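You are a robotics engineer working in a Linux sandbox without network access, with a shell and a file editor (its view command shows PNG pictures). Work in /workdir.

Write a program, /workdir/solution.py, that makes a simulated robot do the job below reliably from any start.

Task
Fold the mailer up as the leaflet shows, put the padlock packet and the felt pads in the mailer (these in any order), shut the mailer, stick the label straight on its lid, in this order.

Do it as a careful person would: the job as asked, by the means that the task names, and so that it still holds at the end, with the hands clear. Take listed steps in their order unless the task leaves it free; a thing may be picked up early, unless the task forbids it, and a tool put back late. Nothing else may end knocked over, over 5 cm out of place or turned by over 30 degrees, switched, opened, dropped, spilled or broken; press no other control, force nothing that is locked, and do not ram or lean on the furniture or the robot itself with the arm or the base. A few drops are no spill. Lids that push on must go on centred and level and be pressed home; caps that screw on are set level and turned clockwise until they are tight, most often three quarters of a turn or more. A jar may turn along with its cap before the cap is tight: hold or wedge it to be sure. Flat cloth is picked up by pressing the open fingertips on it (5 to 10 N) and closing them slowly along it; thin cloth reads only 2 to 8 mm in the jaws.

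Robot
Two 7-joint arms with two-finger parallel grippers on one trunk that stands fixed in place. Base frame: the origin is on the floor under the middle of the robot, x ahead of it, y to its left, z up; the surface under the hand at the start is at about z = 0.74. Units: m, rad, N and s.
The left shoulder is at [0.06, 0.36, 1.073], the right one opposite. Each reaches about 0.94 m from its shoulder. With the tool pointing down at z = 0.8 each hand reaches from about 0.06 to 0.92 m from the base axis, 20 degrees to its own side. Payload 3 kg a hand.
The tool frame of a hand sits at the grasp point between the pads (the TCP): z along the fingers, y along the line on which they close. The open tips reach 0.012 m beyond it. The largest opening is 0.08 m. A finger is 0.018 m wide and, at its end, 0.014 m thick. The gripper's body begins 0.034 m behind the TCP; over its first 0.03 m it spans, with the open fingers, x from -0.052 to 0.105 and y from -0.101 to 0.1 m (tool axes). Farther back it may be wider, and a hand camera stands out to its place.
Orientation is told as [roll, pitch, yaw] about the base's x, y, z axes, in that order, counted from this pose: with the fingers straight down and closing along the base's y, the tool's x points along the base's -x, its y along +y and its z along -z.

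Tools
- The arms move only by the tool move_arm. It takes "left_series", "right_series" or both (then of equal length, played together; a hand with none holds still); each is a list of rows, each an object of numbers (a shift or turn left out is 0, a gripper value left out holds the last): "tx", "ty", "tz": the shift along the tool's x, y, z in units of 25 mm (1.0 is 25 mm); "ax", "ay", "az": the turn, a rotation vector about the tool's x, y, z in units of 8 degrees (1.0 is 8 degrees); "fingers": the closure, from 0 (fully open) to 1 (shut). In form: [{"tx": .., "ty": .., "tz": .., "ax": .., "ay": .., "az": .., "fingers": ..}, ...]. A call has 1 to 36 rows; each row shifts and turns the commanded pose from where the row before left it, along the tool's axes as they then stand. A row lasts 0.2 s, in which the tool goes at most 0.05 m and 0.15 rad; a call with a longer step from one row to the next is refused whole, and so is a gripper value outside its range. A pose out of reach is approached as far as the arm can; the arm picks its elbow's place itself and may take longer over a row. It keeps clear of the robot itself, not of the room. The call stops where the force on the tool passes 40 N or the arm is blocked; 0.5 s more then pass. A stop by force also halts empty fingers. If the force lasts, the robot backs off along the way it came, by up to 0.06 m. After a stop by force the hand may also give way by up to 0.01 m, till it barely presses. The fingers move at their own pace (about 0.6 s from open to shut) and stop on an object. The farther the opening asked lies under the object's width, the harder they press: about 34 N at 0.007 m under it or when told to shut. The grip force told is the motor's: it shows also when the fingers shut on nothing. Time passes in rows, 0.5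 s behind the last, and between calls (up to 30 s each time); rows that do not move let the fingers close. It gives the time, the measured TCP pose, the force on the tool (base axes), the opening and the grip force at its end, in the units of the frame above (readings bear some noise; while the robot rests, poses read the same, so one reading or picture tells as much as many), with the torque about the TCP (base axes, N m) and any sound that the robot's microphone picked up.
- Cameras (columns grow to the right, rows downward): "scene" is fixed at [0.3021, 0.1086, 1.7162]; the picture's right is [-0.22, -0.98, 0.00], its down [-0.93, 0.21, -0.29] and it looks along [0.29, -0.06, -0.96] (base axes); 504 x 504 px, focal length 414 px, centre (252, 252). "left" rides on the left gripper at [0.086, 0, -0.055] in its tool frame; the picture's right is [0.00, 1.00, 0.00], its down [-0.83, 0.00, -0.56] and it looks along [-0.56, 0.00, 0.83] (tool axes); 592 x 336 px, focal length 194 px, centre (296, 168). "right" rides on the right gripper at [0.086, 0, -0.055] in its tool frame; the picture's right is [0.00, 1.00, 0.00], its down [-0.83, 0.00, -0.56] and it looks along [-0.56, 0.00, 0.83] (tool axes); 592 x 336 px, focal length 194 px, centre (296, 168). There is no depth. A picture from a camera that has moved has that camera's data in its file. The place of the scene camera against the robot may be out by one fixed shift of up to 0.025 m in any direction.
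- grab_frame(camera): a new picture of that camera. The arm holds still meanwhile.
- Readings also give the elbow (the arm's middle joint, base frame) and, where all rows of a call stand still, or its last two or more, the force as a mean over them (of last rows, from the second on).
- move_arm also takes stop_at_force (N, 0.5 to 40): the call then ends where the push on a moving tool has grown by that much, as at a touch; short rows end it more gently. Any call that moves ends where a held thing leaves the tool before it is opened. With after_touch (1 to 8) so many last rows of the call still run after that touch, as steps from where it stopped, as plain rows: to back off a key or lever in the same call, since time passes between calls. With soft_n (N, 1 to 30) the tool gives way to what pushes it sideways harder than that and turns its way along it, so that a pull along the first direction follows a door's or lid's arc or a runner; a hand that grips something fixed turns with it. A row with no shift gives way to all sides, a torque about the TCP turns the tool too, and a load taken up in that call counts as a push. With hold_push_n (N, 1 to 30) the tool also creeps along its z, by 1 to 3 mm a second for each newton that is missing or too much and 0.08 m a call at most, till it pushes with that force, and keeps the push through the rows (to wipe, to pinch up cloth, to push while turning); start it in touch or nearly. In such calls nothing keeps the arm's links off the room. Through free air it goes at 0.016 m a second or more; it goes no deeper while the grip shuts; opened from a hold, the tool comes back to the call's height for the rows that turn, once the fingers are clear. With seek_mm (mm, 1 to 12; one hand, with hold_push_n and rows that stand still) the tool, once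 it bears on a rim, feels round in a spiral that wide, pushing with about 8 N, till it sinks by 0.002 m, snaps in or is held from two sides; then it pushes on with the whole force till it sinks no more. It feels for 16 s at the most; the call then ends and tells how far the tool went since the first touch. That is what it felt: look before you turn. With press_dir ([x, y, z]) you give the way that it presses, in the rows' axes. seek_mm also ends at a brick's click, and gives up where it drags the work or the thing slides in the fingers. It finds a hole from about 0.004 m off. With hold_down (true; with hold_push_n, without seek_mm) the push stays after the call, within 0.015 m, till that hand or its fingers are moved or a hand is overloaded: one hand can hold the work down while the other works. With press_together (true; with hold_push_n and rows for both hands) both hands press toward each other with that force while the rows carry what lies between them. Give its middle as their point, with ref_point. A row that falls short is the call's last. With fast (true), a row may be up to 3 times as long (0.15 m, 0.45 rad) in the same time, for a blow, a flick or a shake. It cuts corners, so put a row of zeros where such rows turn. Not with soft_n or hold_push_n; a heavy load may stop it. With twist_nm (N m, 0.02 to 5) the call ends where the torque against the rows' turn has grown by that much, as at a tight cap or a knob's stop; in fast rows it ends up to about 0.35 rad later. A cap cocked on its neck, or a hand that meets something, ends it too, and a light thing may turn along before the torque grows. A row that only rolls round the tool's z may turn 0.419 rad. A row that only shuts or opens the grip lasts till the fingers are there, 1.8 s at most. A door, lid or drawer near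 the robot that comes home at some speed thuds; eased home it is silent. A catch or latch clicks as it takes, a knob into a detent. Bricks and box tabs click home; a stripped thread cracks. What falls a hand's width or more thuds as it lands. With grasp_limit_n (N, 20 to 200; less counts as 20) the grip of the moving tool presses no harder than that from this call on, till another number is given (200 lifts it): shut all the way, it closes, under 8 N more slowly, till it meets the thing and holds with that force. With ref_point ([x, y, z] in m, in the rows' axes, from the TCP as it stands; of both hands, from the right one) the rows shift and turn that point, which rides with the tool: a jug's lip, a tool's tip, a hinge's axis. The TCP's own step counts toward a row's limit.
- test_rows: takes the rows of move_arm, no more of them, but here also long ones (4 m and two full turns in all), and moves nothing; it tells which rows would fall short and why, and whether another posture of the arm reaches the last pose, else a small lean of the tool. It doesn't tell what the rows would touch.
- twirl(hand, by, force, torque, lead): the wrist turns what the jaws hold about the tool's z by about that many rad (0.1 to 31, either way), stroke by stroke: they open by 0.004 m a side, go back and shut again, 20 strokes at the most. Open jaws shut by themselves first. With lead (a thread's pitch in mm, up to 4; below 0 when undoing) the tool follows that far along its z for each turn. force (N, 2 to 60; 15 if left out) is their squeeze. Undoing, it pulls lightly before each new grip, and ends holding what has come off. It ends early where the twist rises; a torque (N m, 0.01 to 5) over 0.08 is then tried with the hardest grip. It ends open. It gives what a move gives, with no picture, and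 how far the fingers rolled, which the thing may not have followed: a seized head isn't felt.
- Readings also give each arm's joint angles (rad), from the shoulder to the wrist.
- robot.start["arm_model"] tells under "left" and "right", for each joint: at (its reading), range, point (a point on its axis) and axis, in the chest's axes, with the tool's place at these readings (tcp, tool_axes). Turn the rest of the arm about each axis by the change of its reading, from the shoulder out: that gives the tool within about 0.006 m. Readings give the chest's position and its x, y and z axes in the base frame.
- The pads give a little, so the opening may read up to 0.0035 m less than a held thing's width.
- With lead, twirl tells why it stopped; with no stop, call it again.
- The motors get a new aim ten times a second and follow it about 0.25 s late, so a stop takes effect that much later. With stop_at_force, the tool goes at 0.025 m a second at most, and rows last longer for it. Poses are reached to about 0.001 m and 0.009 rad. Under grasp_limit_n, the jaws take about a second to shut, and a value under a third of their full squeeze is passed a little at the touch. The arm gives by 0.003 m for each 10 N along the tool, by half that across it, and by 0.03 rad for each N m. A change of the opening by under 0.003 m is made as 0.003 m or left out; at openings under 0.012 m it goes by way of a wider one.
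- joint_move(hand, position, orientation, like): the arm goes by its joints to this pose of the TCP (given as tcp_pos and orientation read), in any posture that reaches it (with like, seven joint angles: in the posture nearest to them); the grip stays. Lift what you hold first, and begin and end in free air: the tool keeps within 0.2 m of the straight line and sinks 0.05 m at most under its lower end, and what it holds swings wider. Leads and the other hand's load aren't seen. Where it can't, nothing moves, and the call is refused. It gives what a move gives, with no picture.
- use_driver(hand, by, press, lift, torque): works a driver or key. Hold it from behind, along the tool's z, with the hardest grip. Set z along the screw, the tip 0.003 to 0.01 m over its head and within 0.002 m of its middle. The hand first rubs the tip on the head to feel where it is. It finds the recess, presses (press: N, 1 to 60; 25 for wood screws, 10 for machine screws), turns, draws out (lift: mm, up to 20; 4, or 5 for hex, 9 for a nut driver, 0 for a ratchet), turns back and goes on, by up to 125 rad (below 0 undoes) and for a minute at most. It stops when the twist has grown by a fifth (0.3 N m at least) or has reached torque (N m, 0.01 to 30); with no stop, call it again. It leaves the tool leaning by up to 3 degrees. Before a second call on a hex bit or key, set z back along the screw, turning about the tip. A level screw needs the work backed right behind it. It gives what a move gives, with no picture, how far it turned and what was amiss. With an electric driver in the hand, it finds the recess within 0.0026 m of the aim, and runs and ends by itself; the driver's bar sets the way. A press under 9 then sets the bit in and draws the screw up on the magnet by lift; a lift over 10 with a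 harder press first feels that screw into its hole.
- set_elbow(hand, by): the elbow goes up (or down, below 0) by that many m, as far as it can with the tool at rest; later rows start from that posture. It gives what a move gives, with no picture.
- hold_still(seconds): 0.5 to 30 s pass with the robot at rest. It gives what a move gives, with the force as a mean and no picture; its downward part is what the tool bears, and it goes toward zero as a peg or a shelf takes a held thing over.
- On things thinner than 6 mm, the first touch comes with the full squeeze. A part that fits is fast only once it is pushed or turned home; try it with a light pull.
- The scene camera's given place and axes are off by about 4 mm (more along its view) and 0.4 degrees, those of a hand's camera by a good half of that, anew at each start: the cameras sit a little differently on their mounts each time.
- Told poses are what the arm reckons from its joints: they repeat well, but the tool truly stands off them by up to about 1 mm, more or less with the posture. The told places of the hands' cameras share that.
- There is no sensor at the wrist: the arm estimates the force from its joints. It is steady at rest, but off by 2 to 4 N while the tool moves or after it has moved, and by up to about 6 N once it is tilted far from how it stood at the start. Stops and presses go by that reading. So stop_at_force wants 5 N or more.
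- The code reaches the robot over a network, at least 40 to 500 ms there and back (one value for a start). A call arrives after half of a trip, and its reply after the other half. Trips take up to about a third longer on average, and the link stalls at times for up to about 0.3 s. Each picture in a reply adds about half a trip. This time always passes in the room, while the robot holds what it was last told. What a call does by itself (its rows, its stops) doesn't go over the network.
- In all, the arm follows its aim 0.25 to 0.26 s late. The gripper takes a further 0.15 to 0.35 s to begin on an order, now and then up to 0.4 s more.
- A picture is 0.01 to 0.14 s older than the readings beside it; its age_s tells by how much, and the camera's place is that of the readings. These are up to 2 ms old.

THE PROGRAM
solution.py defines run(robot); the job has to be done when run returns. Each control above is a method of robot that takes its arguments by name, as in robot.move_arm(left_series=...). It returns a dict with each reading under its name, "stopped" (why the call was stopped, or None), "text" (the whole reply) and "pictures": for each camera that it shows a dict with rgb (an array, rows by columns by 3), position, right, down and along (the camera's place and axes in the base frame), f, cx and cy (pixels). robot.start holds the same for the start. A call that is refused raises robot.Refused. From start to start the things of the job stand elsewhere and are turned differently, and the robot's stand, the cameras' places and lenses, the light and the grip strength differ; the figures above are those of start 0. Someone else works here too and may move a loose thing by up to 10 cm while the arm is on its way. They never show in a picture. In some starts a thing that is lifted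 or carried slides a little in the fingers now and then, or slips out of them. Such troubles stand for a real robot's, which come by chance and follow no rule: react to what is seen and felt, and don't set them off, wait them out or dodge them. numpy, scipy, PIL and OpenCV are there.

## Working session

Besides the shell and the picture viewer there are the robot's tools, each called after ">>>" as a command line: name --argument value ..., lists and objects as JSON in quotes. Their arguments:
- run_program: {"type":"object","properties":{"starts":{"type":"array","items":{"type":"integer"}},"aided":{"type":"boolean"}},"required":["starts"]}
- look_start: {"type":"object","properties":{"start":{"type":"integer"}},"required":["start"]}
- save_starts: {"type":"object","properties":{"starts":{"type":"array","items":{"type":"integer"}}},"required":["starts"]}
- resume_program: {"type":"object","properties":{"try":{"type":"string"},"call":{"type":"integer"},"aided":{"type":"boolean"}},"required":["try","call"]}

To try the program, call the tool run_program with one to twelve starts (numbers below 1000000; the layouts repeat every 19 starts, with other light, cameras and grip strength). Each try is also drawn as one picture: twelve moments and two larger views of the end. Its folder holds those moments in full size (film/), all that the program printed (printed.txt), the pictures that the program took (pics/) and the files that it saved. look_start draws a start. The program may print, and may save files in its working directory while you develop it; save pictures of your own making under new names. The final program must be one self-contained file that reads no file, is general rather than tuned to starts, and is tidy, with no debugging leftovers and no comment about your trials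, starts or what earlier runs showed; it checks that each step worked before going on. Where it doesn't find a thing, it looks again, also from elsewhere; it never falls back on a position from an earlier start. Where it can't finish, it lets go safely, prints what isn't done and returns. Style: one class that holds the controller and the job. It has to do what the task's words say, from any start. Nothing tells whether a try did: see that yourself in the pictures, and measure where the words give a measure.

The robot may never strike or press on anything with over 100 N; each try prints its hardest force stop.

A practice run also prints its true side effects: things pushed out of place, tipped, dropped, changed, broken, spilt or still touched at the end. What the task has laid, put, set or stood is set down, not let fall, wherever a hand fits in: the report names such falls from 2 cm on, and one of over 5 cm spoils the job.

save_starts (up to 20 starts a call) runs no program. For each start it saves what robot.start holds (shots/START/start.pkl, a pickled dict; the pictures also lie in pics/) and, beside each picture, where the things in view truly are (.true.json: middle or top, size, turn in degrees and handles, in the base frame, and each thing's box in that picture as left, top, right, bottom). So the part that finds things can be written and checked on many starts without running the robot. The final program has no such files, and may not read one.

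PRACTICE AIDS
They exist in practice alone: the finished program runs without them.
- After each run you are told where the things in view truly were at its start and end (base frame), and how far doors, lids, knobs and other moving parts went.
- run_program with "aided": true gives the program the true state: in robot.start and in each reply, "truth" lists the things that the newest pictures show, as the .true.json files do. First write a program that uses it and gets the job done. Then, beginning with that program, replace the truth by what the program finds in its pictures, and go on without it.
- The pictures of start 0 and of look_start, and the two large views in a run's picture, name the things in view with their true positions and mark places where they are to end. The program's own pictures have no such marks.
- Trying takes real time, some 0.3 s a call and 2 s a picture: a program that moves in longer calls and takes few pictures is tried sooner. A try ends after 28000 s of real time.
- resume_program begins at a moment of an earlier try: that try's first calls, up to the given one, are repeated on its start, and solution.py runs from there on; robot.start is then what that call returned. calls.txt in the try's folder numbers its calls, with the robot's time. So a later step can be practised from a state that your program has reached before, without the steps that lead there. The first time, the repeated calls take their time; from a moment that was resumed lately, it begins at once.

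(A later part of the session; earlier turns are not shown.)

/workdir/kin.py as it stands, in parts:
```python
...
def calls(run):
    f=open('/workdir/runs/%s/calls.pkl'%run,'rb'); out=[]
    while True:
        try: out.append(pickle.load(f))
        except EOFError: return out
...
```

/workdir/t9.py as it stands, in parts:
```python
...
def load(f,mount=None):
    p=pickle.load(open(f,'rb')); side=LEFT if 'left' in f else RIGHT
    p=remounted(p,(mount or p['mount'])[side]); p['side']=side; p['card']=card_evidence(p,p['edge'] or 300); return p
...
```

```bash
cd /workdir && ls runs/042_start0 | head -80; cut -c1-280 runs/042_start0/full.txt | awk '/== fold_sides/{f=1} f' | head -170
```

```text
calls.pkl
calls.txt
film
film.png
full.txt
log.txt
p01_left_L6.pkl
p01_left_L6.png
p02_right_L6.pkl
p02_right_L6.png
p03_left_L6.pkl
p03_left_L6.png
p04_right_L6.pkl
p04_right_L6.png
p05_left_L153.pkl
p05_left_L153.png
p06_right_L153.pkl
p06_right_L153.png
p07_left_L153.pkl
p07_left_L153.png
p08_right_L153.pkl
p08_right_L153.png
p09_left_L153.pkl
p09_left_L153.png
p10_left_L153.pkl
p10_left_L153.png
p11_right_L153.pkl
p11_right_L153.png
p12_left_L153.pkl
p12_left_L153.png
p13_left_L153.pkl
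p13_left_L153.png
p14_right_L153.pkl
p14_right_L153.png
p15_left_L153.pkl
p15_left_L153.png
p16_right_L153.pkl
p16_right_L153.png
p17_left_L153.pkl
p17_left_L153.png
p18_left_L153.pkl
p18_left_L153.png
p19_right_L153.pkl
p19_right_L153.png
p20_left_L153.pkl
p20_left_L153.png
p21_left_L153.pkl
p21_left_L153.png
p22_right_L153.pkl
p22_right_L153.png
p23_right_L153.pkl
p23_right_L153.png
p24_left_L787.pkl
p24_left_L787.png
p25_left_L82.pkl
p25_left_L82.png
p26_left_L153.pkl
p26_left_L153.png
p27_right_L153.pkl
p27_right_L153.png
p28_left_L82.pkl
p28_left_L82.png
p29_left_L82.pkl
p29_left_L82.png
p30_left_L787.pkl
p30_left_L787.png
p31_left_L82.pkl
p31_left_L82.png
p32_left_L153.pkl
p32_left_L153.png
p33_right_L153.pkl
p33_right_L153.png
p34_left_L82.pkl
p34_left_L82.png
p35_left_L82.pkl
p35_left_L82.png
p36_left_L153.pkl
p36_left_L153.png
p37_right_L153.pkl
p37_right_L153.png
== fold_sides lFE=90 lIW=87 lWT=92 lOW=90 ~rWG=88 FW=90 ~rBE=90 TF=8 LID=-12 BW=89 rWT=90 ~rOW=90 ~rIW=90 lBE=90 ~rFE=90 box[-3 -2 1|0] t0: call 162, t=381
164 383.1 pack:829 R[260 20 240] g29.9
        lFE=90 lIW=87 lWT=92 lOW=90 ~rWG=88 FW=90 ~rBE=90 TF=8 LID=-12 BW=89 rWT=90 ~rOW=90 ~rIW=90 lBE=90 ~rFE=90 pad[-295 231 25|-19 t0] fel[-387 269 23|-28 t0] box[-3 -2 1|0] t0
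165 384.6 find_packet:778 L[-86 -60 282] e[0 -1 2|0] g50.0
        lFE=90 lIW=87 lWT=92 lOW=90 rWG=88 FW=90 ~rBE=90 TF=8 LID=-12 ~BW=89 rWT=90 rOW=90 ~rIW=90 ~lBE=90 ~rFE=90 pad[-295 231 25|-19 t0] fel[-387 269 23|-28 t0] box[-3 -2 1|0] t0
168 391.4 pick_packet:790 L[-295 228 115]
        ~lFE=90 ~lIW=87 ~lWT=92 ~lOW=90 rWG=88 ~FW=90 rBE=90 TF=8 ~LID=-12 ~BW=89 rWT=90 rOW=90 rIW=90 lBE=90 rFE=90 pad[-295 231 25|-19 t0] fel[-387 269 23|-28 t0] box[-3 -2 1|0] t0
170 393.1 pick_packet:798 L[-295 230 52] g72.0
171 395.6 pick_packet:799 L[-295 230 27] F[-2 -4 1] g71.8 STOP row 9 (left hand): the force on the tool changed by as much as was as
172 398.7 pick_packet:801 L[-295 230 36] g47.7/34N
173 401.2 pick_packet:803 L[-295 230 114] g47.7/34N
        ~lFE=90 ~lIW=87 ~lWT=92 ~lOW=90 rWG=88 ~FW=90 rBE=90 TF=8 ~LID=-12 ~BW=89 rWT=90 rOW=90 rIW=90 lBE=90 rFE=90 pad[-295 231 103|-19 t0] fel[-387 269 23|-28 t0] box[-3 -2 1|0] t0
== pick_packet -> True ~lFE=90 ~lIW=87 ~lWT=92 ~lOW=90 rWG=88 ~FW=90 rBE=90 TF=8 ~LID=-12 ~BW=89 rWT=90 rOW=90 rIW=90 lBE=90 rFE=90 pad[-295 231 103|-19 t0] fel[-387 269 23|-28 t0] box[-3 -2 1|0] t0: call 173, t=401
174 403.9 lay_packet:810 L[-295 -10 115] g47.7/34N
        lFE=90 lIW=87 lWT=92 lOW=90 rWG=88 ~FW=90 rBE=90 ~TF=8 ~LID=-12 ~BW=89 rWT=90 rOW=90 rIW=90 lBE=90 ~rFE=90 pad[-295 -9 103|-19 t0] fel[-387 269 23|-28 t0] box[-3 -2 1|0] t0
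175 407.4 lay_packet:811 L[32 -11 114] g47.7/34N
        ~lFE=90 ~lIW=87 lWT=92 ~lOW=90 rWG=88 FW=90 rBE=90 TF=8 LID=-12 BW=89 rWT=90 rOW=90 rIW=90 ~lBE=90 rFE=90 pad[32 -9 103|0 t0] fel[-387 269 23|-28 t0] box[-3 -2 1|0] t0
   look@812 moved 4 share 0.86 box [ -4. 458.   0.] err [-0.7  0.4  0. ] LID:-13 TF:14 | ~lFE=90 ~lIW=87 lWT=92 ~lOW=90 rWG=88 FW=90 rBE=90 TF=8 LID=-12 BW=89 rWT=90 rOW=90 rIW=90 ~lBE=90 rFE=90 pad[36 -8 104|-0 t0] fel[-383 271 23|-28 t0] box[1 -0 1|-0] t0
179 410.1 lay_packet:820 L[33 0 60] g47.7/34N {body/rWG 1}
        ~lFE=90 lIW=87 lWT=92 ~lOW=90 rWG=88 FW=90 rBE=90 ~TF=8 LID=-11 BW=89 rWT=90 rOW=90 rIW=90 ~lBE=90 rFE=90 pad[33 2 49|-0 t0] fel[-383 271 23|-28 t0] box[2 1 1|1] t0
180 412.2 lay_packet:821 L[33 -0 34] g47.7/34N {body/rWG 0, body/rWT 2}
        ~lFE=90 lIW=87 ~lWT=92 lOW=90 rWG=88 FW=90 rBE=90 ~TF=8 LID=-11 BW=89 rWT=90 rOW=90 rIW=90 ~lBE=90 rFE=90 pad[33 2 23|-0 t0] fel[-383 271 23|-28 t0] box[2 1 1|1] t0
181 415.1 lay_packet:823 L[32 -1 115] e[-1 -2 0|0] g55.6
        ~lFE=90 ~lIW=87 lWT=92 ~lOW=90 rWG=88 FW=90 rBE=90 TF=8 LID=-11 BW=89 rWT=90 rOW=90 rIW=90 ~lBE=90 rFE=90 pad[33 2 14|-0 t0] fel[-383 271 23|-28 t0] box[2 1 1|1] t0
182 416.6 lay_packet:824 L[32 -15 145]
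== lay_packet -> True ~lFE=90 ~lIW=87 lWT=92 ~lOW=90 rWG=88 FW=90 rBE=90 TF=8 LID=-11 BW=89 rWT=90 rOW=90 rIW=90 ~lBE=90 rFE=90 pad[33 2 14|-0 t0] fel[-383 271 23|-28 t0] box[2 1 1|1] t0: call 183, t=417
184 418.2 find_packet:778 L[32 -15 280] F[1 -2 -4]
        ~lFE=90 ~lIW=87 lWT=92 ~lOW=90 rWG=88 FW=90 ~rBE=90 TF=8 LID=-11 BW=89 rWT=90 rOW=90 rIW=90 ~lBE=90 rFE=90 pad[33 2 14|-0 t0] fel[-383 271 23|-28 t0] box[2 1 1|1] t0
187 424.3 pick_packet:790 L[-383 272 115]
        ~lFE=90 ~lIW=87 ~lWT=92 ~lOW=90 rWG=88 ~FW=90 rBE=90 TF=8 LID=-11 ~BW=89 rWT=90 rOW=90 rIW=90 ~lBE=90 rFE=90 pad[33 2 14|-0 t0] fel[-383 271 23|-28 t0] box[2 1 1|1] t0
189 425.9 pick_packet:798 L[-383 271 54] g68.8
190 428.5 pick_packet:799 L[-384 271 26] g68.8 STOP row 9 (left hand): the force on the tool changed by as much as was as
191 431.7 pick_packet:801 L[-383 271 32] g43.4/34N
192 434.1 pick_packet:803 L[-383 270 115] g43.4/34N
        ~lFE=90 ~lIW=87 ~lWT=92 ~lOW=90 rWG=88 ~FW=90 rBE=90 TF=8 LID=-11 ~BW=89 rWT=90 rOW=90 rIW=90 ~lBE=90 rFE=90 pad[33 2 14|-0 t0] fel[-383 271 106|-27 t0] box[2 1 1|1] t0
== pick_packet -> True ~lFE=90 ~lIW=87 ~lWT=92 ~lOW=90 rWG=88 ~FW=90 rBE=90 TF=8 LID=-11 ~BW=89 rWT=90 rOW=90 rIW=90 ~lBE=90 rFE=90 pad[33 2 14|-0 t0] fel[-383 271 106|-27 t0] box[2 1 1|1] t0: call 192, t=434
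193 437.3 lay_packet:810 L[-383 -10 115] F[-2 -4 -1] g43.4/34N
        ~lFE=90 ~lIW=87 ~lWT=92 ~lOW=90 rWG=88 ~FW=90 rBE=90 TF=8 LID=-11 ~BW=89 rWT=90 rOW=90 rIW=90 ~lBE=90 rFE=90 pad[33 2 14|-0 t0] fel[-382 -9 106|-27 t0] box[2 1 1|1] t0
194 441.0 lay_packet:811 L[-35 -10 115] g43.4/33N
        lFE=90 lIW=87 lWT=92 lOW=90 rWG=88 FW=90 ~rBE=90 TF=8 LID=-11 BW=89 ~rWT=90 ~rOW=90 ~rIW=90 lBE=90 ~rFE=90 pad[33 2 14|-0 t0] fel[-35 -9 106|-0 t0] box[2 1 1|1] t0
   look@812 moved 3 share 0.85 box [ -2. 459.   1.] err [0.3 0.3 0. ] LID:-13 TF:14 | lFE=90 lIW=87 lWT=92 lOW=90 rWG=88 FW=90 ~rBE=90 TF=8 LID=-11 BW=89 ~rWT=90 ~rOW=90 ~rIW=90 lBE=90 ~rFE=90 pad[31 0 14|-1 t0] fel[-38 -10 106|-1 t0] box[-0 -0 1|-0] t0
198 443.6 lay_packet:820 L[-35 0 60] g43.4/34N
        lFE=90 lIW=87 lWT=92 lOW=90 ~rWG=88 FW=90 ~rBE=90 ~TF=8 LID=-11 BW=89 rWT=90 ~rOW=90 rIW=90 lBE=90 ~rFE=90 pad[31 0 14|-1 t0] fel[-35 1 50|-0 t0] box[-0 -0 1|-0] t0
199 445.8 lay_packet:821 L[-35 1 34] g43.4/33N {body/lWT 2}
        lFE=90 lIW=87 lWT=92 lOW=90 ~rWG=88 FW=90 ~rBE=90 ~TF=8 LID=-11 BW=89 rWT=90 rOW=90 rIW=90 lBE=90 ~rFE=90 pad[31 0 14|-1 t0] fel[-35 2 25|-0 t0] box[-0 -0 1|-0] t0
200 448.9 lay_packet:823 L[-35 1 115] F[0 -3 -3] g53.5
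        lFE=90 lIW=87 lWT=92 lOW=90 rWG=88 FW=90 ~rBE=90 TF=8 LID=-11 BW=89 ~rWT=90 ~rOW=90 ~rIW=90 lBE=90 ~rFE=90 pad[31 0 14|-1 t0] fel[-35 2 12|-0 t0] box[-0 -0 1|-0] t0
201 450.4 lay_packet:824 L[-35 -14 145]
== lay_packet -> True lFE=90 lIW=87 lWT=92 lOW=90 rWG=88 FW=90 ~rBE=90 TF=8 LID=-11 BW=89 ~rWT=90 ~rOW=90 ~rIW=90 lBE=90 ~rFE=90 pad[31 0 14|-1 t0] fel[-35 2 12|-0 t0] box[-0 -0 1|-0] t0: call 202, t=450
== pack lFE=90 lIW=87 lWT=92 lOW=90 rWG=88 FW=90 ~rBE=90 TF=8 LID=-11 BW=89 ~rWT=90 ~rOW=90 ~rIW=90 lBE=90 ~rFE=90 pad[31 0 14|-1 t0] fel[-35 2 12|-0 t0] box[-0 -0 1|-0] t0: call 202, t=450
203 452.8 close_mailer:861 L[-35 -14 280]
        lFE=90 lIW=87 lWT=92 lOW=90 rWG=88 FW=90 ~rBE=90 TF=8 LID=-11 ~BW=89 rWT=90 ~rOW=90 ~rIW=90 lBE=90 ~rFE=90 box[-0 -0 1|-0] t0
205 457.5 close_mailer:861 L[-230 21 239]
        lFE=90 lIW=87 lWT=92 lOW=90 rWG=88 ~FW=90 ~rBE=90 TF=8 LID=-11 ~BW=89 rWT=90 rOW=90 ~rIW=90 lBE=90 ~rFE=90 box[-0 -0 1|-0] t0
206 458.4 close_mailer:861 R[262 15 280] g29.9
208 460.5 close_mailer:861 R[230 20 240] g29.9
        ~lFE=90 lIW=87 lWT=92 lOW=90 rWG=88 ~FW=90 rBE=90 TF=8 ~LID=-11 ~BW=89 rWT=90 rOW=90 rIW=90 lBE=90 ~rFE=90 box[-0 -0 1|-0] t0
   look@862 moved 1 share 0.88 box [ -1. 460.   1.] err [ 0.5  1.3 -0.1] LID:-12 TF:11 | ~lFE=90 lIW=87 lWT=92 lOW=90 rWG=88 ~FW=90 rBE=90 TF=8 ~LID=-11 ~BW=89 rWT=90 rOW=90 rIW=90 lBE=90 ~rFE=90 box[-1 -1 1|0] t0
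211 466.2 pinch_flap:847 L[-45 92 214] g2.7/34N {f+/TF 0, f-/TF 0}
        lFE=90 lIW=87 lWT=92 lOW=90 rWG=88 ~FW=90 ~rBE=90 LID=-13 BW=89 rWT=90 ~rOW=90 ~rIW=90 lBE=90 ~rFE=90 box[-1 -2 1|0] t0
== pinch_flap lFE=90 lIW=87 lWT=92 lOW=90 rWG=88 ~FW=90 ~rBE=90 LID=-13 BW=89 rWT=90 ~rOW=90 ~rIW=90 lBE=90 ~rFE=90 box[-1 -2 1|0] t0: call 211, t=466
212 468.3 stand_lid:854 L[-45 125 203] e[-0 1 3|0] F[-1 0 7] g2.5/34N {f+/TF 2, f-/TF 0}
        lFE=90 lIW=87 lWT=92 lOW=90 rWG=88 ~FW=90 ~rBE=90 TF=8 LID=-26 BW=89 rWT=90 ~rOW=90 ~rIW=90 lBE=90 ~rFE=90 box[0 -0 2|0] t1
== stand_lid lFE=90 lIW=87 lWT=92 lOW=90 rWG=88 ~FW=90 ~rBE=90 TF=8 LID=-26 BW=89 rWT=90 ~rOW=90 ~rIW=90 lBE=90 ~rFE=90 box[0 -0 2|0] t1: call 212, t=468
   look@865 moved 5 share 0.77 box [ -2. 464.  -1.] err [-0.8  4.2 -1.6] LID:-28 TF:8 | lFE=90 lIW=87 lWT=92 lOW=90 rWG=88 ~FW=90 ~rBE=90 TF=8 LID=-26 BW=89 rWT=90 ~rOW=90 ~rIW=90 lBE=90 ~rFE=90 box[1 -4 2|2] t1
214 472.9 fold_wing:890 R[176 109 120]
        ~lFE=90 ~lIW=87 ~lWT=92 ~lOW=90 rWG=88 ~FW=90 rBE=90 TF=8 LID=-27 BW=89 rWT=90 rOW=90 rIW=90 ~lBE=90 rFE=90 box[1 -4 2|2] t0
215 479.8 fold_wing:891 R[105 65 143] {f+/rWG 0}
        ~lFE=90 ~lIW=87 lWT=92 ~lOW=90 rWG=151 ~FW=90 rBE=90 TF=8 LID=-27 BW=89 rWT=90 rOW=90 rIW=90 ~lBE=90 rFE=90 box[1 -4 2|2] t0
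216 481.7 fold_wing:892 R[206 57 178]
        ~lFE=90 ~lIW=87 lWT=92 ~lOW=90 rWG=88 ~FW=90 rBE=90 TF=8 LID=-27 BW=89 rWT=90 rOW=90 rIW=90 lBE=90 ~rFE=90 box[1 -4 2|2] t0
== fold_wing ~lFE=90 ~lIW=87 lWT=92 ~lOW=90 rWG=88 ~FW=90 rBE=90 TF=8 LID=-27 BW=89 rWT=90 rOW=90 rIW=90 lBE=90 ~rFE=90 box[1 -4 2|2] t0: call 216, t=482
217 483.8 stand_lid:854 L[-45 92 213] e[0 1 2|0] F[-0 1 5] g2.7/34N {f+/TF 0, f-/TF 0}
        ~lFE=90 ~lIW=87 lWT=92 ~lOW=90 rWG=88 ~FW=90 rBE=90 TF=8 LID=-14 BW=89 rWT=90 rOW=90 rIW=90 lBE=90 ~rFE=90 box[1 -0 1|1] t0
== stand_lid ~lFE=90 ~lIW=87 lWT=92 ~lOW=90 rWG=88 ~FW=90 rBE=90 TF=8 LID=-14 BW=89 rWT=90 rOW=90 rIW=90 lBE=90 ~rFE=90 box[1 -0 1|1] t0: call 217, t=484
218 486.9 close_mailer:870 L[-60 98 269]
        ~lFE=90 ~lIW=87 lWT=92 ~lOW=90 rWG=88 ~FW=90 rBE=90 TF=8 LID=-12 ~BW=89 rWT=90 rOW=90 rIW=90 ~lBE=90 rFE=90 box[1 -0 1|1] t0
220 489.8 close_mailer:861 L[-230 20 240]
221 491.1 close_mailer:861 R[206 57 280]
        lFE=90 lIW=87 lWT=92 lOW=90 rWG=88 ~FW=90 rBE=90 TF=8 LID=-12 ~BW=89 rWT=90 ~rOW=90 ~rIW=90 lBE=90 ~rFE=90 box[1 -0 1|1] t0
223 494.8 close_mailer:861 R[230 19 240]
        ~lFE=90 lIW=87 lWT=92 lOW=90 rWG=88 ~FW=90 rBE=90 TF=8 ~LID=-12 ~BW=89 rWT=90 rOW=90 rIW=90 lBE=90 ~rFE=90 box[1 -0 1|1] t0
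   look@862 moved 2 share 0.90 box [ -1. 465.  -0.] err [ 0.   1.2 -0.2] LID:-12 rWG:92 TF:9 | ~lFE=90 lIW=87 lWT=92 lOW=90 rWG=88 ~FW=90 rBE=90 TF=8 ~LID=-12 ~BW=89 rWT=90 rOW=90 rIW=90 lBE=90 ~rFE=90 box[0 -1 1|0] t0
226 500.4 pinch_flap:847 R[45 91 214] g2.5/34N {f+/TF 0, f-/TF 0}
        ~lFE=90 ~lIW=87 lWT=92 ~lOW=90 rWG=88 ~FW=90 rBE=90 LID=-12 BW=89 rWT=90 rOW=90 rIW=90 ~lBE=90 rFE=90 box[0 -2 2|0] t0
== pinch_flap ~lFE=90 ~lIW=87 lWT=92 ~lOW=90 rWG=88 ~FW=90 rBE=90 LID=-12 BW=89 rWT=90 rOW=90 rIW=90 ~lBE=90 rFE=90 box[0 -2 2|0] t0: call 226, t=500
227 502.5 stand_lid:854 R[45 126 203] e[0 2 3|0] F[2 2 5] g2.5/34N {f+/TF 0}
        ~lFE=90 ~lIW=87 lWT=92 ~lOW=90 rWG=88 ~FW=90 rBE=90 TF=8 LID=-26 BW=89 rWT=90 rOW=90 rIW=90 ~lBE=90 rFE=90 box[1 -1 2|0] t1
== stand_lid ~lFE=90 ~lIW=87 lWT=92 ~lOW=90 rWG=88 ~FW=90 rBE=90 TF=8 LID=-26 BW=89 rWT=90 rOW=90 rIW=90 ~lBE=90 rFE=90 box[1 -1 2|0] t1: call 227, t=502
   look@865 moved 2 share 0.97 box [  1. 466.   1.] err [0.5 2.2 0.5] LID:-28 rWG:92 TF:8 | ~lFE=90 ~lIW=87 lWT=92 ~lOW=90 rWG=88 ~FW=90 rBE=90 TF=8 LID=-26 BW=89 rWT=90 rOW=90 rIW=90 ~lBE=90 rFE=90 box[-1 -2 2|-1] t1
229 507.1 fold_wing:890 L[-186 112 118] e[-11 2 -3|0] F[-29 -3 -2] g76.1
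        lFE=90 lIW=87 lWT=92 lOW=90 rWG=88 ~FW=90 ~rBE=90 TF=9 LID=-25 BW=89 rWT=90 ~rOW=90 ~rIW=90 lWG=-3 lBE=90 ~rFE=90 box[9 -6 5|0] t4
230 513.9 fold_wing:891 L[-105 65 144] F[-3 -1 3]
        lFE=90 lIW=87 lWT=92 lOW=90 rWG=88 ~FW=90 ~rBE=90 TF=8 LID=-20 BW=89 rWT=90 ~rOW=90 ~rIW=90 lWG=152 lBE=90 ~rFE=90 box[1 -12 10|0] t8
231 515.8 fold_wing:892 L[-205 57 178]
        lFE=90 lIW=87 lWT=92 lOW=90 rWG=88 ~FW=90 ~rBE=90 TF=8 LID=-19 BW=89 rWT=90 ~rOW=90 ~rIW=90 lWG=87 lBE=90 ~rFE=90 box[-1 -13 10|-1] t8
== fold_wing lFE=90 lIW=87 lWT=92 lOW=90 rWG=88 ~FW=90 ~rBE=90 TF=8 LID=-19 BW=89 rWT=90 ~rOW=90 ~rIW=90 lWG=87 lBE=90 ~rFE=90 box[-1 -13 10|-1] t8: call 231, t=516
232 519.0 close_mailer:871 L[-230 20 239]
        ~lFE=90 ~lIW=87 lWT=92 ~lOW=90 rWG=88 ~FW=90 rBE=90 TF=8 LID=-19 BW=89 rWT=90 rOW=90 rIW=90 lWG=87 ~lBE=90 rFE=90 box[-1 -13 10|-1] t8
   look@872 moved 8 share 0.97 box [  4. 459.   1.] err [3.8 6.1 1. ] lWG:88 LID:-28 rWG:92 TF:8 | ~lFE=90 ~lIW=87 lWT=92 ~lOW=90 rWG=88 ~FW=90 rBE=90 TF=8 LID=-19 BW=89 rWT=90 rOW=90 rIW=90 lWG=87 ~lBE=90 rFE=90 box[-4 -6 10|-1] t8
234 522.2 press_side_w:896 L[-108 -1 78] F[-3 -4 2] g60.5
        lFE=90 lIW=87 lWT=92 lOW=90 rWG=88 FW=90 ~rBE=90 TF=8 LID=-23 BW=89 ~rWT=90 ~rOW=90 ~rIW=90 lWG=87 lBE=90 ~rFE=90 box[0 -1 5|-0] t4
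235 523.7 press_side_w:897 L[-108 -1 73] e[0 -1 2|0] F[-3 -6 8] g60.1 {f+/lOW 1, f+/lWT 0, f-/lOW 1, f-/lWT 0}
        lFE=90 lIW=87 lWT=92 lOW=90 rWG=88 FW=90 ~rBE=90 TF=8 LID=-27 BW=88 ~rWT=90 ~rOW=90 ~rIW=90 lWG=87 lBE=90 ~rFE=90 box[0 -1 2|-0] t0
236 529.8 fold_tuck_fl:900 R[45 102 176] e[0 1 2|0] F[-1 2 6] g2.7/34N {f+/TF 0, f-/TF 0}
        lFE=90 lIW=87 lWT=92 lOW=90 rWG=88 FW=90 ~rBE=90 TF=95 LID=-36 BW=87 ~rWT=90 ~rOW=90 ~rIW=90 lWG=87 lBE=90 ~rFE=90 box[0 -0 1|-0] t0
237 532.1 fold_tuck_fl:901 R[45 99 199] g2.5/34N {f+/TF 0, f-/TF 0}
        lFE=90 lIW=87 lWT=92 lOW=90 rWG=88 FW=90 ~rBE=90 TF=56 LID=-29 BW=89 ~rWT=90 ~rOW=90 ~rIW=90 lWG=87 lBE=90 ~rFE=90 box[1 -0 1|-0] t0
238 534.6 fold_tuck_fl:902 R[61 74 250] g50.0
        lFE=90 lIW=87 lWT=92 lOW=90 rWG=88 FW=90 ~rBE=90 TF=51 LID=-17 BW=89 ~rWT=90 ~rOW=90 ~rIW=90 lWG=87 lBE=90 ~rFE=90 box[1 -0 1|-0] t0
== fold_tuck_flap lFE=90 lIW=87 lWT=92 lOW=90 rWG=88 FW=90 ~rBE=90 TF=51 LID=-17 BW=89 ~rWT=90 ~rOW=90 ~rIW=90 lWG=87 lBE=90 ~rFE=90 box[1 -0 1|-0] t0: call 238, t=535
239 535.5 close_mailer:875 R[61 74 280] g50.0
241 541.0 shut_lid:909 R[10 147 191]
        lFE=90 lIW=88 lWT=92 lOW=90 rWG=88 FW=90 ~rBE=90 TF=51 LID=-17 BW=89 ~rWT=90 ~rOW=90 ~rIW=90 lWG=87 lBE=90 ~rFE=90 box[1 -0 1|-0] t0
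242 545.5 shut_lid:910 R[10 -67 129] {f+/TF 0, f-/TF 0}
        lFE=90 lIW=88 lWT=92 lOW=90 rWG=88 FW=90 ~rBE=90 TF=77 LID=49 ~BW=89 rWT=90 ~rOW=90 ~rIW=90 lWG=88 lBE=90 ~rFE=90 box[2 1 1|-0] t0
243 547.6 shut_lid:912 R[11 -61 104] {f+/TF 0, f-/TF 0}
        lFE=90 lIW=88 lWT=92 lOW=90 rWG=88 FW=90 ~rBE=90 TF=97 LID=57 ~BW=89 rWT=90 ~rOW=90 ~rIW=90 lWG=88 lBE=90 ~rFE=90 box[2 6 1|2] t0
244 549.9 shut_lid:913 R[10 -70 70] {f+/TF 0, f-/TF 0}
        lFE=90 lIW=88 lWT=91 lOW=90 rWG=89 FW=91 ~rBE=90 TF=88 LID=75 ~BW=89 ~rWT=90 ~rOW=90 ~rIW=90 lWG=89 lBE=90 rFE=90 box[2 7 1|2] t0
245 551.6 shut_lid:914 R[10 -75 150] {f+/TF 0, f-/TF 0}
        lFE=90 lIW=88 lWT=91 lOW=90 rWG=88 FW=91 ~rBE=90 TF=57 LID=43 BW=91 ~rWT=90 ~rOW=90 ~rIW=90 lWG=88 lBE=90 ~rFE=90 box[2 7 1|2] t0
246 552.9 shut_lid:916 R[10 -41 118] g59.6 {f+/TF 0, f-/TF 0}
        lFE=90 lIW=88 lWT=91 lOW=90 rWG=88 FW=91 ~rBE=90 TF=113 LID=50 ~BW=91 rWT=90 ~rOW=90 ~rIW=90 lWG=89 lBE=90 ~rFE=90 box[0 6 1|-0] t0
247 558.0 shut_lid:917 R[10 -41 77] e[0 -1 3|0] F[1 -4 12] g59.8 {f+/FW 0, f+/LID 0, f+/TF 0, f-/FW 0, f-/LID 2, f-/TF 0}
        lFE=90 lIW=88 lWT=91 lOW=90 rWG=88 FW=91 ~rBE=90 TF=109 LID=69 ~BW=91 ~rWT=90 ~rOW=90 ~rIW=90 lWG=89 lBE=90 rFE=90 box[3 19 1|2] t0
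248 559.5 shut_lid:918 R[10 -40 149] g59.9 {f+/TF 1, f-/TF 2}
        lFE=90 lIW=88 lWT=91 lOW=90 rWG=88 FW=91 ~rBE=90 TF=79 LID=39 ~BW=91 rWT=90 ~rOW=90 ~rIW=90 lWG=87 lBE=90 ~rFE=90 box[3 19 1|2] t0
== shut_lid lFE=90 lIW=88 lWT=91 lOW=90 rWG=88 FW=91 ~rBE=90 TF=79 LID=39 ~BW=91 rWT=90 ~rOW=90 ~rIW=90 lWG=87 lBE=90 ~rFE=90 box[3 19 1|2] t0: call 248, t=560
249 561.0 close_mailer:878 L[-108 -0 130] g59.9
        lFE=90 lIW=88 lWT=91 lOW=90 rWG=88 FW=91 ~rBE=90 TF=77 LID=39 ~BW=91 rWT=90 ~rOW=90 ~rIW=90 lWG=87 lBE=90 ~rFE=90 box[3 20 1|1] t0
250 562.9 close_mailer:879 L[-230 19 240] g59.9
        lFE=90 ~lIW=88 lWT=91 ~lOW=90 rWG=88 FW=91 ~rBE=90 TF=75 LID=40 ~BW=91 rWT=90 rOW=90 rIW=90 lWG=87 ~lBE=90 rFE=90 box[3 21 1|1] t0
251 564.2 close_mailer:880 R[11 -40 279] g59.8
        lFE=90 lIW=89 lWT=91 lOW=90 rWG=88 FW=91 ~rBE=90 TF=63 LID=40 ~BW=91 rWT=90 ~rOW=90 ~rIW=90 lWG=87 lBE=90 ~rFE=90 box[2 21 1|1] t0
253 568.4 close_mailer:880 R[230 20 240] g59.8
        ~lFE=90 lIW=89 lWT=91 lOW=90 rWG=88 ~FW=91 rBE=90 TF=63 ~LID=40 ~BW=91 rWT=90 rOW=90 rIW=90 lWG=87 ~lBE=90 rFE=90 box[2 21 1|1] t0
   look@881 moved 22 share 0.97 box [  7. 481.   2.] err [ 1.6  1.3 -0.2]  | ~lFE=90 lIW=89 lWT=91 lOW=90 rWG=88 ~FW=91 rBE=90 TF=63 ~LID=40 ~BW=91 rWT=90 rOW=90 rIW=90 lWG=87 ~lBE=90 rFE=90 box[-2 -1 1|0] t0
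== close_mailer ~lFE=90 lIW=89 lWT=91 lOW=90 rWG=88 ~FW=91 rBE=90 TF=63 ~LID=40 ~BW=91 rWT=90 rOW=90 rIW=90 lWG=87 ~lBE=90 rFE=90 box[-2 -1 1|0] t0: call 255, t=568
256 570.2 find_label:930 R[227 -5 280] F[-2 0 -4] g59.8
        lFE=90 lIW=89 lWT=91 lOW=90 rWG=88 ~FW=91 ~rBE=90 TF=63 LID=40 ~BW=91 rWT=90 rOW=90 ~rIW=90 lWG=87 lBE=90 ~rFE=90 add[256 142 75|20 t0] box[-2 -1 1|0] t0
258 575.5 find_label:930 R[325 215 210] g59.8
        lFE=90 lIW=89 lWT=91 lOW=90 ~rWG=88 ~FW=91 ~rBE=90 TF=63 LID=40 BW=89 ~rWT=90 ~rOW=90 ~rIW=90 lWG=87 lBE=90 ~rFE=90 add[256 142 75|20 t0] box[-2 -1 1|0] t0
260 576.9 find_label:930 R[325 215 280] g59.8
        lFE=90 lIW=89 lWT=91 lOW=90 ~rWG=88 FW=91 ~rBE=90 TF=63 LID=40 BW=89 ~rWT=90 ~rOW=90 ~rIW=90 lWG=87 lBE=90 ~rFE=90 add[256 142 75|20 t0] box[-2 -1 1|0] t0
262 579.0 find_label:930 R[325 215 250] g59.8
264 580.2 find_label:930 R[325 215 279] g59.8
EXC Trouble('the label cannot be found') [('f', 14), ('stick_label', 971), ('wrap', 82), ('pick_label', 938), ('find_label', 934)]
   (exc) ~lFE=90 ~lIW=89 lWT=91 lOW=90 rWG=88 FW=91 ~rBE=90 TF=63 LID=40 BW=89 rWT=90 rOW=90 rIW=90 lWG=87 ~lBE=90 ~rFE=90 add[256 142 75|20 t0] box[-2 -1 1|0] t0
```

```bash
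cd /workdir && cut -c1-230 runs/042_start0/full.txt | awk '/== crease_walls/{f=1} /== fold_walls/{f=0} f' | sed 's/~\?[lr]\(WG\|OW\|WT\|IW\)=-\?[0-9] //g' | head -90
```

```text
== crease_walls -> True ~FW=39 ~BW=27 box[-0 6 29|-0] t28: call 39, t=70
40  71.4 fold_walls:557 L[-210 73 280]
42  75.7 fold_walls:557 L[-260 60 260]
43  76.7 fold_walls:558 R[212 79 279] e[2 -0 -1|0]
45  81.7 tip_onto_bas:654 R[10 -2 85]
        FW=39 BW=27 box[-0 6 29|-0] t28
46  85.6 tip_onto_bas:655 R[10 -35 26]
        FW=38 BW=26 box[-0 -1 6|-0] t5
47  86.6 press:400 R[10 -35 21]
        FW=38 BW=26 box[-0 -2 1|-0] t0
48  88.1 press:401 R[10 -35 17] e[0 0 6|0] F[1 -2 15] {f+/base 0, f-/base 0}
        FW=38 BW=26 box[-0 -1 1|-0] t0
   look@562 moved 2 share 0.72 box [-14. 459.  -1.] err [-1.6  0.  -0.2] BW:28 FW:38 | FW=38 BW=26 box[2 0 1|0] t0
50  91.4 fold_back_wa:672 L[-131 256 75]
        FW=38 BW=26 box[1 -1 1|0] t0
52 102.2 fold_back_wa:674 L[-46 23 63] F[1 5 5] {f+/LID 0, f-/LID 0} STOP row 12 (right hand): the force on the tool passed its limit at 40 N (
        FW=38 LID=-21 BW=132 box[-0 -5 1|2] t0
53 103.4 fold_back_wa:676 R[10 -36 17] e[-1 -1 7|0] F[2 -9 18] {block/LID 0, link7/TF 1, f+/base 0, f-/base 0}
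        FW=38 LID=-22 BW=132 box[-0 -5 1|2] t0
54 107.1 fold_back_wa:676 L[-195 156 130] e[-0 -3 -1|0]
        FW=38 LID=-9 BW=66 box[-0 -4 1|2] t0
55 109.4 fold_back_wa:680 L[-290 168 279] e[-0 -2 -1|0]
== fold_back_wall FW=38 LID=-9 BW=66 box[-0 -4 1|2] t0: call 55, t=109
56 110.7 fold_walls:565 R[12 -34 29]
        FW=38 LID=-9 BW=66 box[-0 -3 1|2] t0
57 113.2 fold_walls:566 R[151 2 279] e[1 2 -1|0]
        ~FW=38 LID=-9 BW=66 box[-0 -3 1|2] t0
   look@569 moved 5 share 0.93 box [-13. 458.   1.] err [-0.1  0.6  0.1] BW:67 FW:32 LID:-10 | ~FW=38 LID=-9 ~BW=66 box[0 -1 1|-0] t0
62 123.6 hold_outer_w:684 R[163 10 22]
        FW=38 LID=-9 BW=66 box[0 -1 1|-0] t0
63 125.3 hold_outer_w:685 R[163 10 16] e[-0 0 7|0] F[4 -4 21] {f+/table 2, f+/rIW 0, f-/table 2, f-/rOW 0}
        FW=38 LID=-9 BW=66 box[-1 -1 1|-0] t0
64 128.2 fold_walls:576 L[-119 -85 70]
        FW=38 ~LID=-9 ~BW=66 box[-1 -1 1|-0] t0
65 130.5 fold_front_w:691 L[-37 -147 27]
        FW=38 ~LID=-9 BW=66 box[-1 -1 1|-0] t0
67 145.6 fold_front_w:692 L[-37 -20 32] e[0 -1 7|0] F[-4 -6 17] {body/lFE 1, f+/FW 0, f-/FW 0}
        lFE=-59 FW=157 ~LID=-9 BW=66 rFE=-59 box[-2 5 1|-1] t0
68 148.5 fold_front_w:693 L[-37 -107 96]
        lFE=-28 FW=91 ~LID=-9 BW=66 rFE=-28 box[-2 4 1|-1] t0
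69 149.8 fold_front_w:697 R[164 9 40]
        lFE=-28 FW=91 ~LID=-9 BW=66 rFE=-28 box[-1 4 2|-1] t0
== fold_front_wall lFE=-28 FW=91 ~LID=-9 BW=66 rFE=-28 box[-1 4 2|-1] t0: call 69, t=150
70 153.3 fold_walls:578 L[-251 20 250] R[170 70 260]
        lFE=-28 ~FW=91 LID=-9 ~BW=66 ~rFE=-28 box[-1 4 2|-1] t0
   look@580 moved 6 share 0.93 box [-14. 463.  -0.] err [-0.1  0.7 -0.1] BW:66 FW:91 LID:-10 | lFE=-28 ~FW=91 LID=-9 ~BW=66 ~rFE=-28 box[0 -1 2|0] t0
```

```bash
cd /workdir && grep -h "fold_back_wall\|== fold_front_wall" runs/03[6-9]*/log.txt runs/042*/log.txt | grep "^==" | sed 's/~\?[lr]\(WG\|OW\|WT\|IW\|FE\|BE\)=-\?[0-9]* //g' | cut -c1-150
```

```text
== fold_back_wall  box[-1 2 1|0] t0: call 51, t=120
== fold_front_wall  box[-8 -42 2|-12] t0: call 66, t=159
== fold_back_wall BW=19 FW=36 box[32 -89 1|-26] t0: call 55, t=118
== fold_front_wall BW=10 FW=41 box[-42 -82 11|-30] t9: call 70, t=157
== fold_back_wall LID=-2 BW=29 FW=34 box[10 -26 1|-30] t0: call 56, t=119
== fold_front_wall LID=-2 BW=33 FW=27 box[4 9 2|-10] t0: call 72, t=167
== fold_back_wall FW=34 BW=20 box[23 -91 1|-28] t0: call 56, t=129
== fold_back_wall BW=77 LID=-28 FW=37 box[2 -12 1|1] t0: call 50, t=111
== fold_front_wall BW=75 ~LID=-28 FW=87 box[-1 13 1|-8] t0: call 65, t=150
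== fold_back_wall BW=53 FW=37 box[6 -50 1|8] t0: call 51, t=103
== fold_back_wall LID=-30 FW=38 BW=82 box[-2 -3 1|1] t0: call 49, t=111
== fold_front_wall ~LID=-30 FW=88 BW=81 box[-3 9 1|-6] t0: call 64, t=150
== fold_back_wall BW=75 LID=-12 FW=39 box[1 -3 1|1] t0: call 49, t=111
== fold_front_wall BW=72 LID=-12 FW=80 box[4 24 1|-3] t0: call 64, t=148
== fold_front_wall BW=70 ~LID=-12 FW=83 box[3 19 1|-2] t0: call 77, t=177
== fold_front_wall BW=69 ~LID=-12 FW=85 box[3 14 1|-1] t0: call 90, t=206
== fold_front_wall BW=69 ~LID=-12 FW=86 box[3 16 1|-1] t0: call 103, t=235
== fold_back_wall LID=-13 BW=75 FW=38 box[0 -2 1|1] t0: call 49, t=105
== fold_front_wall LID=-13 BW=69 FW=38 box[11 92 1|-7] t0: call 65, t=153
== fold_front_wall LID=-13 BW=67 FW=38 box[11 91 1|-8] t0: call 77, t=186
== fold_front_wall LID=-13 BW=70 FW=38 box[3 56 1|-16] t0: call 89, t=219
== fold_front_wall LID=-13 BW=71 FW=44 box[2 48 1|-17] t0: call 101, t=252
== fold_back_wall LID=-13 FW=39 BW=76 box[-1 -3 1|1] t0: call 49, t=115
== fold_back_wall -> True BW=75 LID=-13 FW=39 box[1 -3 1|1] t0: call 49, t=113
== fold_front_wall BW=75 ~LID=-13 FW=91 box[1 4 1|-1] t0: call 63, t=154
== fold_back_wall -> True LID=-13 BW=75 FW=39 box[0 -2 1|1] t0: call 49, t=104
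== fold_back_wall -> True LID=-13 FW=40 BW=76 box[-2 -3 1|1] t0: call 50, t=117
== fold_front_wall ~LID=-13 FW=91 BW=75 box[-1 3 2|-1] t0: call 64, t=159
== fold_back_wall FW=38 LID=-9 BW=66 box[-0 -4 1|2] t0: call 55, t=109
== fold_front_wall FW=91 ~LID=-9 BW=66 box[-1 4 2|-1] t0: call 69, t=150
== fold_back_wall BW=76 LID=-13 FW=40 box[0 -2 1|1] t0: call 54, t=122
== fold_front_wall BW=75 ~LID=-13 FW=91 box[1 4 1|-1] t0: call 68, t=166
== fold_back_wall LID=-13 BW=75 FW=39 box[0 -3 1|1] t0: call 54, t=113
== fold_front_wall ~LID=-13 BW=74 FW=80 box[1 5 1|-1] t0: call 68, t=158
== fold_front_wall ~LID=-13 BW=73 FW=83 box[2 5 2|-1] t0: call 79, t=187
== fold_front_wall ~LID=-13 BW=73 FW=84 box[-0 5 2|0] t0: call 90, t=216
== fold_front_wall ~LID=-13 BW=72 FW=85 box[1 5 1|-1] t0: call 101, t=241
```

```bash
cd /workdir && cut -c1-260 runs/042_start8/full.txt | awk '/== fold_back_wall/{f=1} /== fold_walls/{f=0} f' | sed 's/~\?[lr]\(WG\|OW\|WT\|IW\)=-\?[0-9] //g' | head -50; python3 - <<'E'
import pickle
f=open('runs/042_start8/calls.pkl','rb'); L=[]
while True:
    try: L.append(pickle.load(f))
    except EOFError: break
for i,(k,kw,r) in enumerate(L):
    if r.get('stopped') and 'limit' in r['stopped']: print(i,r['stopped'])
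E
```

```text
== fold_back_wall LID=-13 BW=75 FW=39 box[0 -3 1|1] t0: call 54, t=113
55 114.4 fold_walls:565 R[10 -35 30]
        LID=-13 BW=75 FW=39 box[0 -2 1|1] t0
56 116.8 fold_walls:566 R[151 0 280]
        LID=-13 BW=75 ~FW=39 box[0 -2 1|1] t0
   look@569 moved 3 share 0.97 box [ 36. 309.  -0.] err [-0.6 -0.2 -0.1] BW:76 FW:41 LID:-15 | LID=-13 ~BW=75 ~FW=39 box[1 0 1|0] t0
61 131.8 hold_outer_w:684 R[163 10 22]
        LID=-13 BW=75 FW=39 box[1 0 1|0] t0
62 133.4 hold_outer_w:685 R[163 10 17] e[0 0 7|0] F[7 -4 21] {f+/rIW 0, f-/rOW 0}
63 136.7 fold_walls:576 L[-120 -85 70] LIM l q4=2.91
        ~LID=-13 ~BW=75 FW=39 box[1 0 1|0] t0
64 138.9 fold_front_w:691 L[-37 -143 34]
        ~LID=-13 BW=75 FW=39 box[1 0 1|0] t0
65 147.5 fold_front_w:692 L[-37 -25 40] F[-0 -3 3] {f+/FW 0, f-/FW 0} STOP row 36 (left hand): the force on the tool passed its limit at 44 N (t
        ~LID=-13 BW=74 rFE=-16 lFE=-16 FW=143 box[1 6 1|-1] t0
66 148.5 fold_front_w:692 R[162 11 17] e[-1 1 7|1] F[5 0 25] {f+/rIW 0, f-/rOW 0}
        ~LID=-13 BW=74 rFE=-12 lFE=-12 FW=141 box[1 6 1|-1] t0
67 156.4 fold_front_w:692 L[-37 -144 34]
        ~LID=-13 BW=74 rFE=-4 lFE=-4 FW=80 box[-0 6 1|-1] t0
68 157.6 fold_front_w:697 R[163 10 39]
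        ~LID=-13 BW=74 rFE=-4 lFE=-4 FW=80 box[1 5 1|-1] t0
== fold_front_wall ~LID=-13 BW=74 rFE=-4 lFE=-4 FW=80 box[1 5 1|-1] t0: call 68, t=158
69 161.8 fold_walls:578 L[-250 20 251] R[170 71 260]
        LID=-13 ~BW=74 ~rFE=-4 lFE=-4 ~FW=80 box[1 5 1|-1] t0
   look@580 moved 6 share 0.96 box [ 36. 314.  -1.] err [-1.2  0.5 -0.1] BW:75 FW:73 LID:-15 | LID=-13 ~BW=74 ~rFE=-4 lFE=-4 ~FW=80 box[1 -0 1|0] t0
72 165.0 hold_outer_w:684 R[163 10 22]
        LID=-13 BW=74 rFE=-4 ~lFE=-4 FW=80 box[1 -0 1|0] t0
73 166.7 hold_outer_w:685 R[162 10 17] e[-1 0 7|0] F[5 -2 30] {f+/rIW 0, f-/rOW 0}
74 169.3 fold_walls:576 L[-121 -86 71] F[-5 -2 1] {f+/lFE 0}
        ~LID=-13 ~BW=74 rFE=-4 lFE=-4 FW=78 box[1 -0 1|0] t0
75 171.8 fold_front_w:691 L[-37 -122 54]
        ~LID=-13 BW=74 rFE=-4 lFE=-4 FW=77 box[1 -0 1|0] t0
76 178.4 fold_front_w:692 L[-36 -25 42] F[-2 -3 3] {f+/FW 0, f-/FW 0} STOP row 29 (left hand): the force on the tool passed its limit at 42 N (t
        ~LID=-13 BW=73 rFE=-14 lFE=-14 FW=142 box[2 5 1|-1] t0
77 179.4 fold_front_w:692 R[163 11 17] e[-0 1 7|0] F[3 -0 30] {f+/table 2, f+/rIW 0, f-/table 2, f-/rOW 0}
        ~LID=-13 BW=73 rFE=-12 lFE=-12 FW=141 box[2 5 1|-1] t0
78 185.9 fold_front_w:692 L[-38 -123 54]
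        ~LID=-13 BW=73 rFE=-5 lFE=-5 FW=83 box[2 5 1|-1] t0
79 187.2 fold_front_w:697 R[163 10 38] e[-0 1 -2|0]
        ~LID=-13 BW=73 rFE=-5 lFE=-5 FW=83 box[2 5 2|-1] t0
== fold_front_wall ~LID=-13 BW=73 rFE=-5 lFE=-5 FW=83 box[2 5 2|-1] t0: call 79, t=187
80 190.8 fold_walls:578 L[-251 20 250] R[169 71 260]
        LID=-13 ~BW=73 rFE=-5 lFE=-5 ~FW=83 box[2 5 2|-1] t0
   look@580 moved 5 share 0.97 box [ 37. 319.  -2.] err [-1.   0.  -0.1] BW:74 FW:74 LID:-14 | LID=-13 ~BW=73 rFE=-5 lFE=-5 ~FW=83 box[1 0 2|0] t0
83 194.2 hold_outer_w:684 R[163 10 21]
        LID=-13 BW=73 rFE=-5 ~lFE=-5 FW=83 box[1 0 2|0] t0
84 195.9 hold_outer_w:685 R[163 10 17] e[-0 1 7|0] F[6 -1 29] {f+/table 2, f+/rIW 0, f-/table 2, f-/rOW 0}
        LID=-13 BW=73 rFE=-5 ~lFE=-5 FW=83 box[-0 -0 1|0] t0
85 198.5 fold_walls:576 L[-121 -86 71] {f+/lFE 0}
        ~LID=-13 ~BW=73 rFE=-5 lFE=-5 FW=83 box[-0 -0 1|0] t0
65 stopped in row 36 (left hand): the force on the tool passed its limit at 44 N (the readings are from after the stop); the commanded pose is now the measured one
76 stopped in row 29 (left hand): the force on the tool passed its limit at 42 N (the readings are from after the stop); the commanded pose is now the measured one
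87 stopped in row 28 (left hand): the force on the tool passed its limit at 43 N (the readings are from after the stop); the commanded pose is now the measured one
98 stopped in row 28 (left hand): the force on the tool passed its limit at 44 N (the readings are from after the stop); the commanded pose is now the measured one
```

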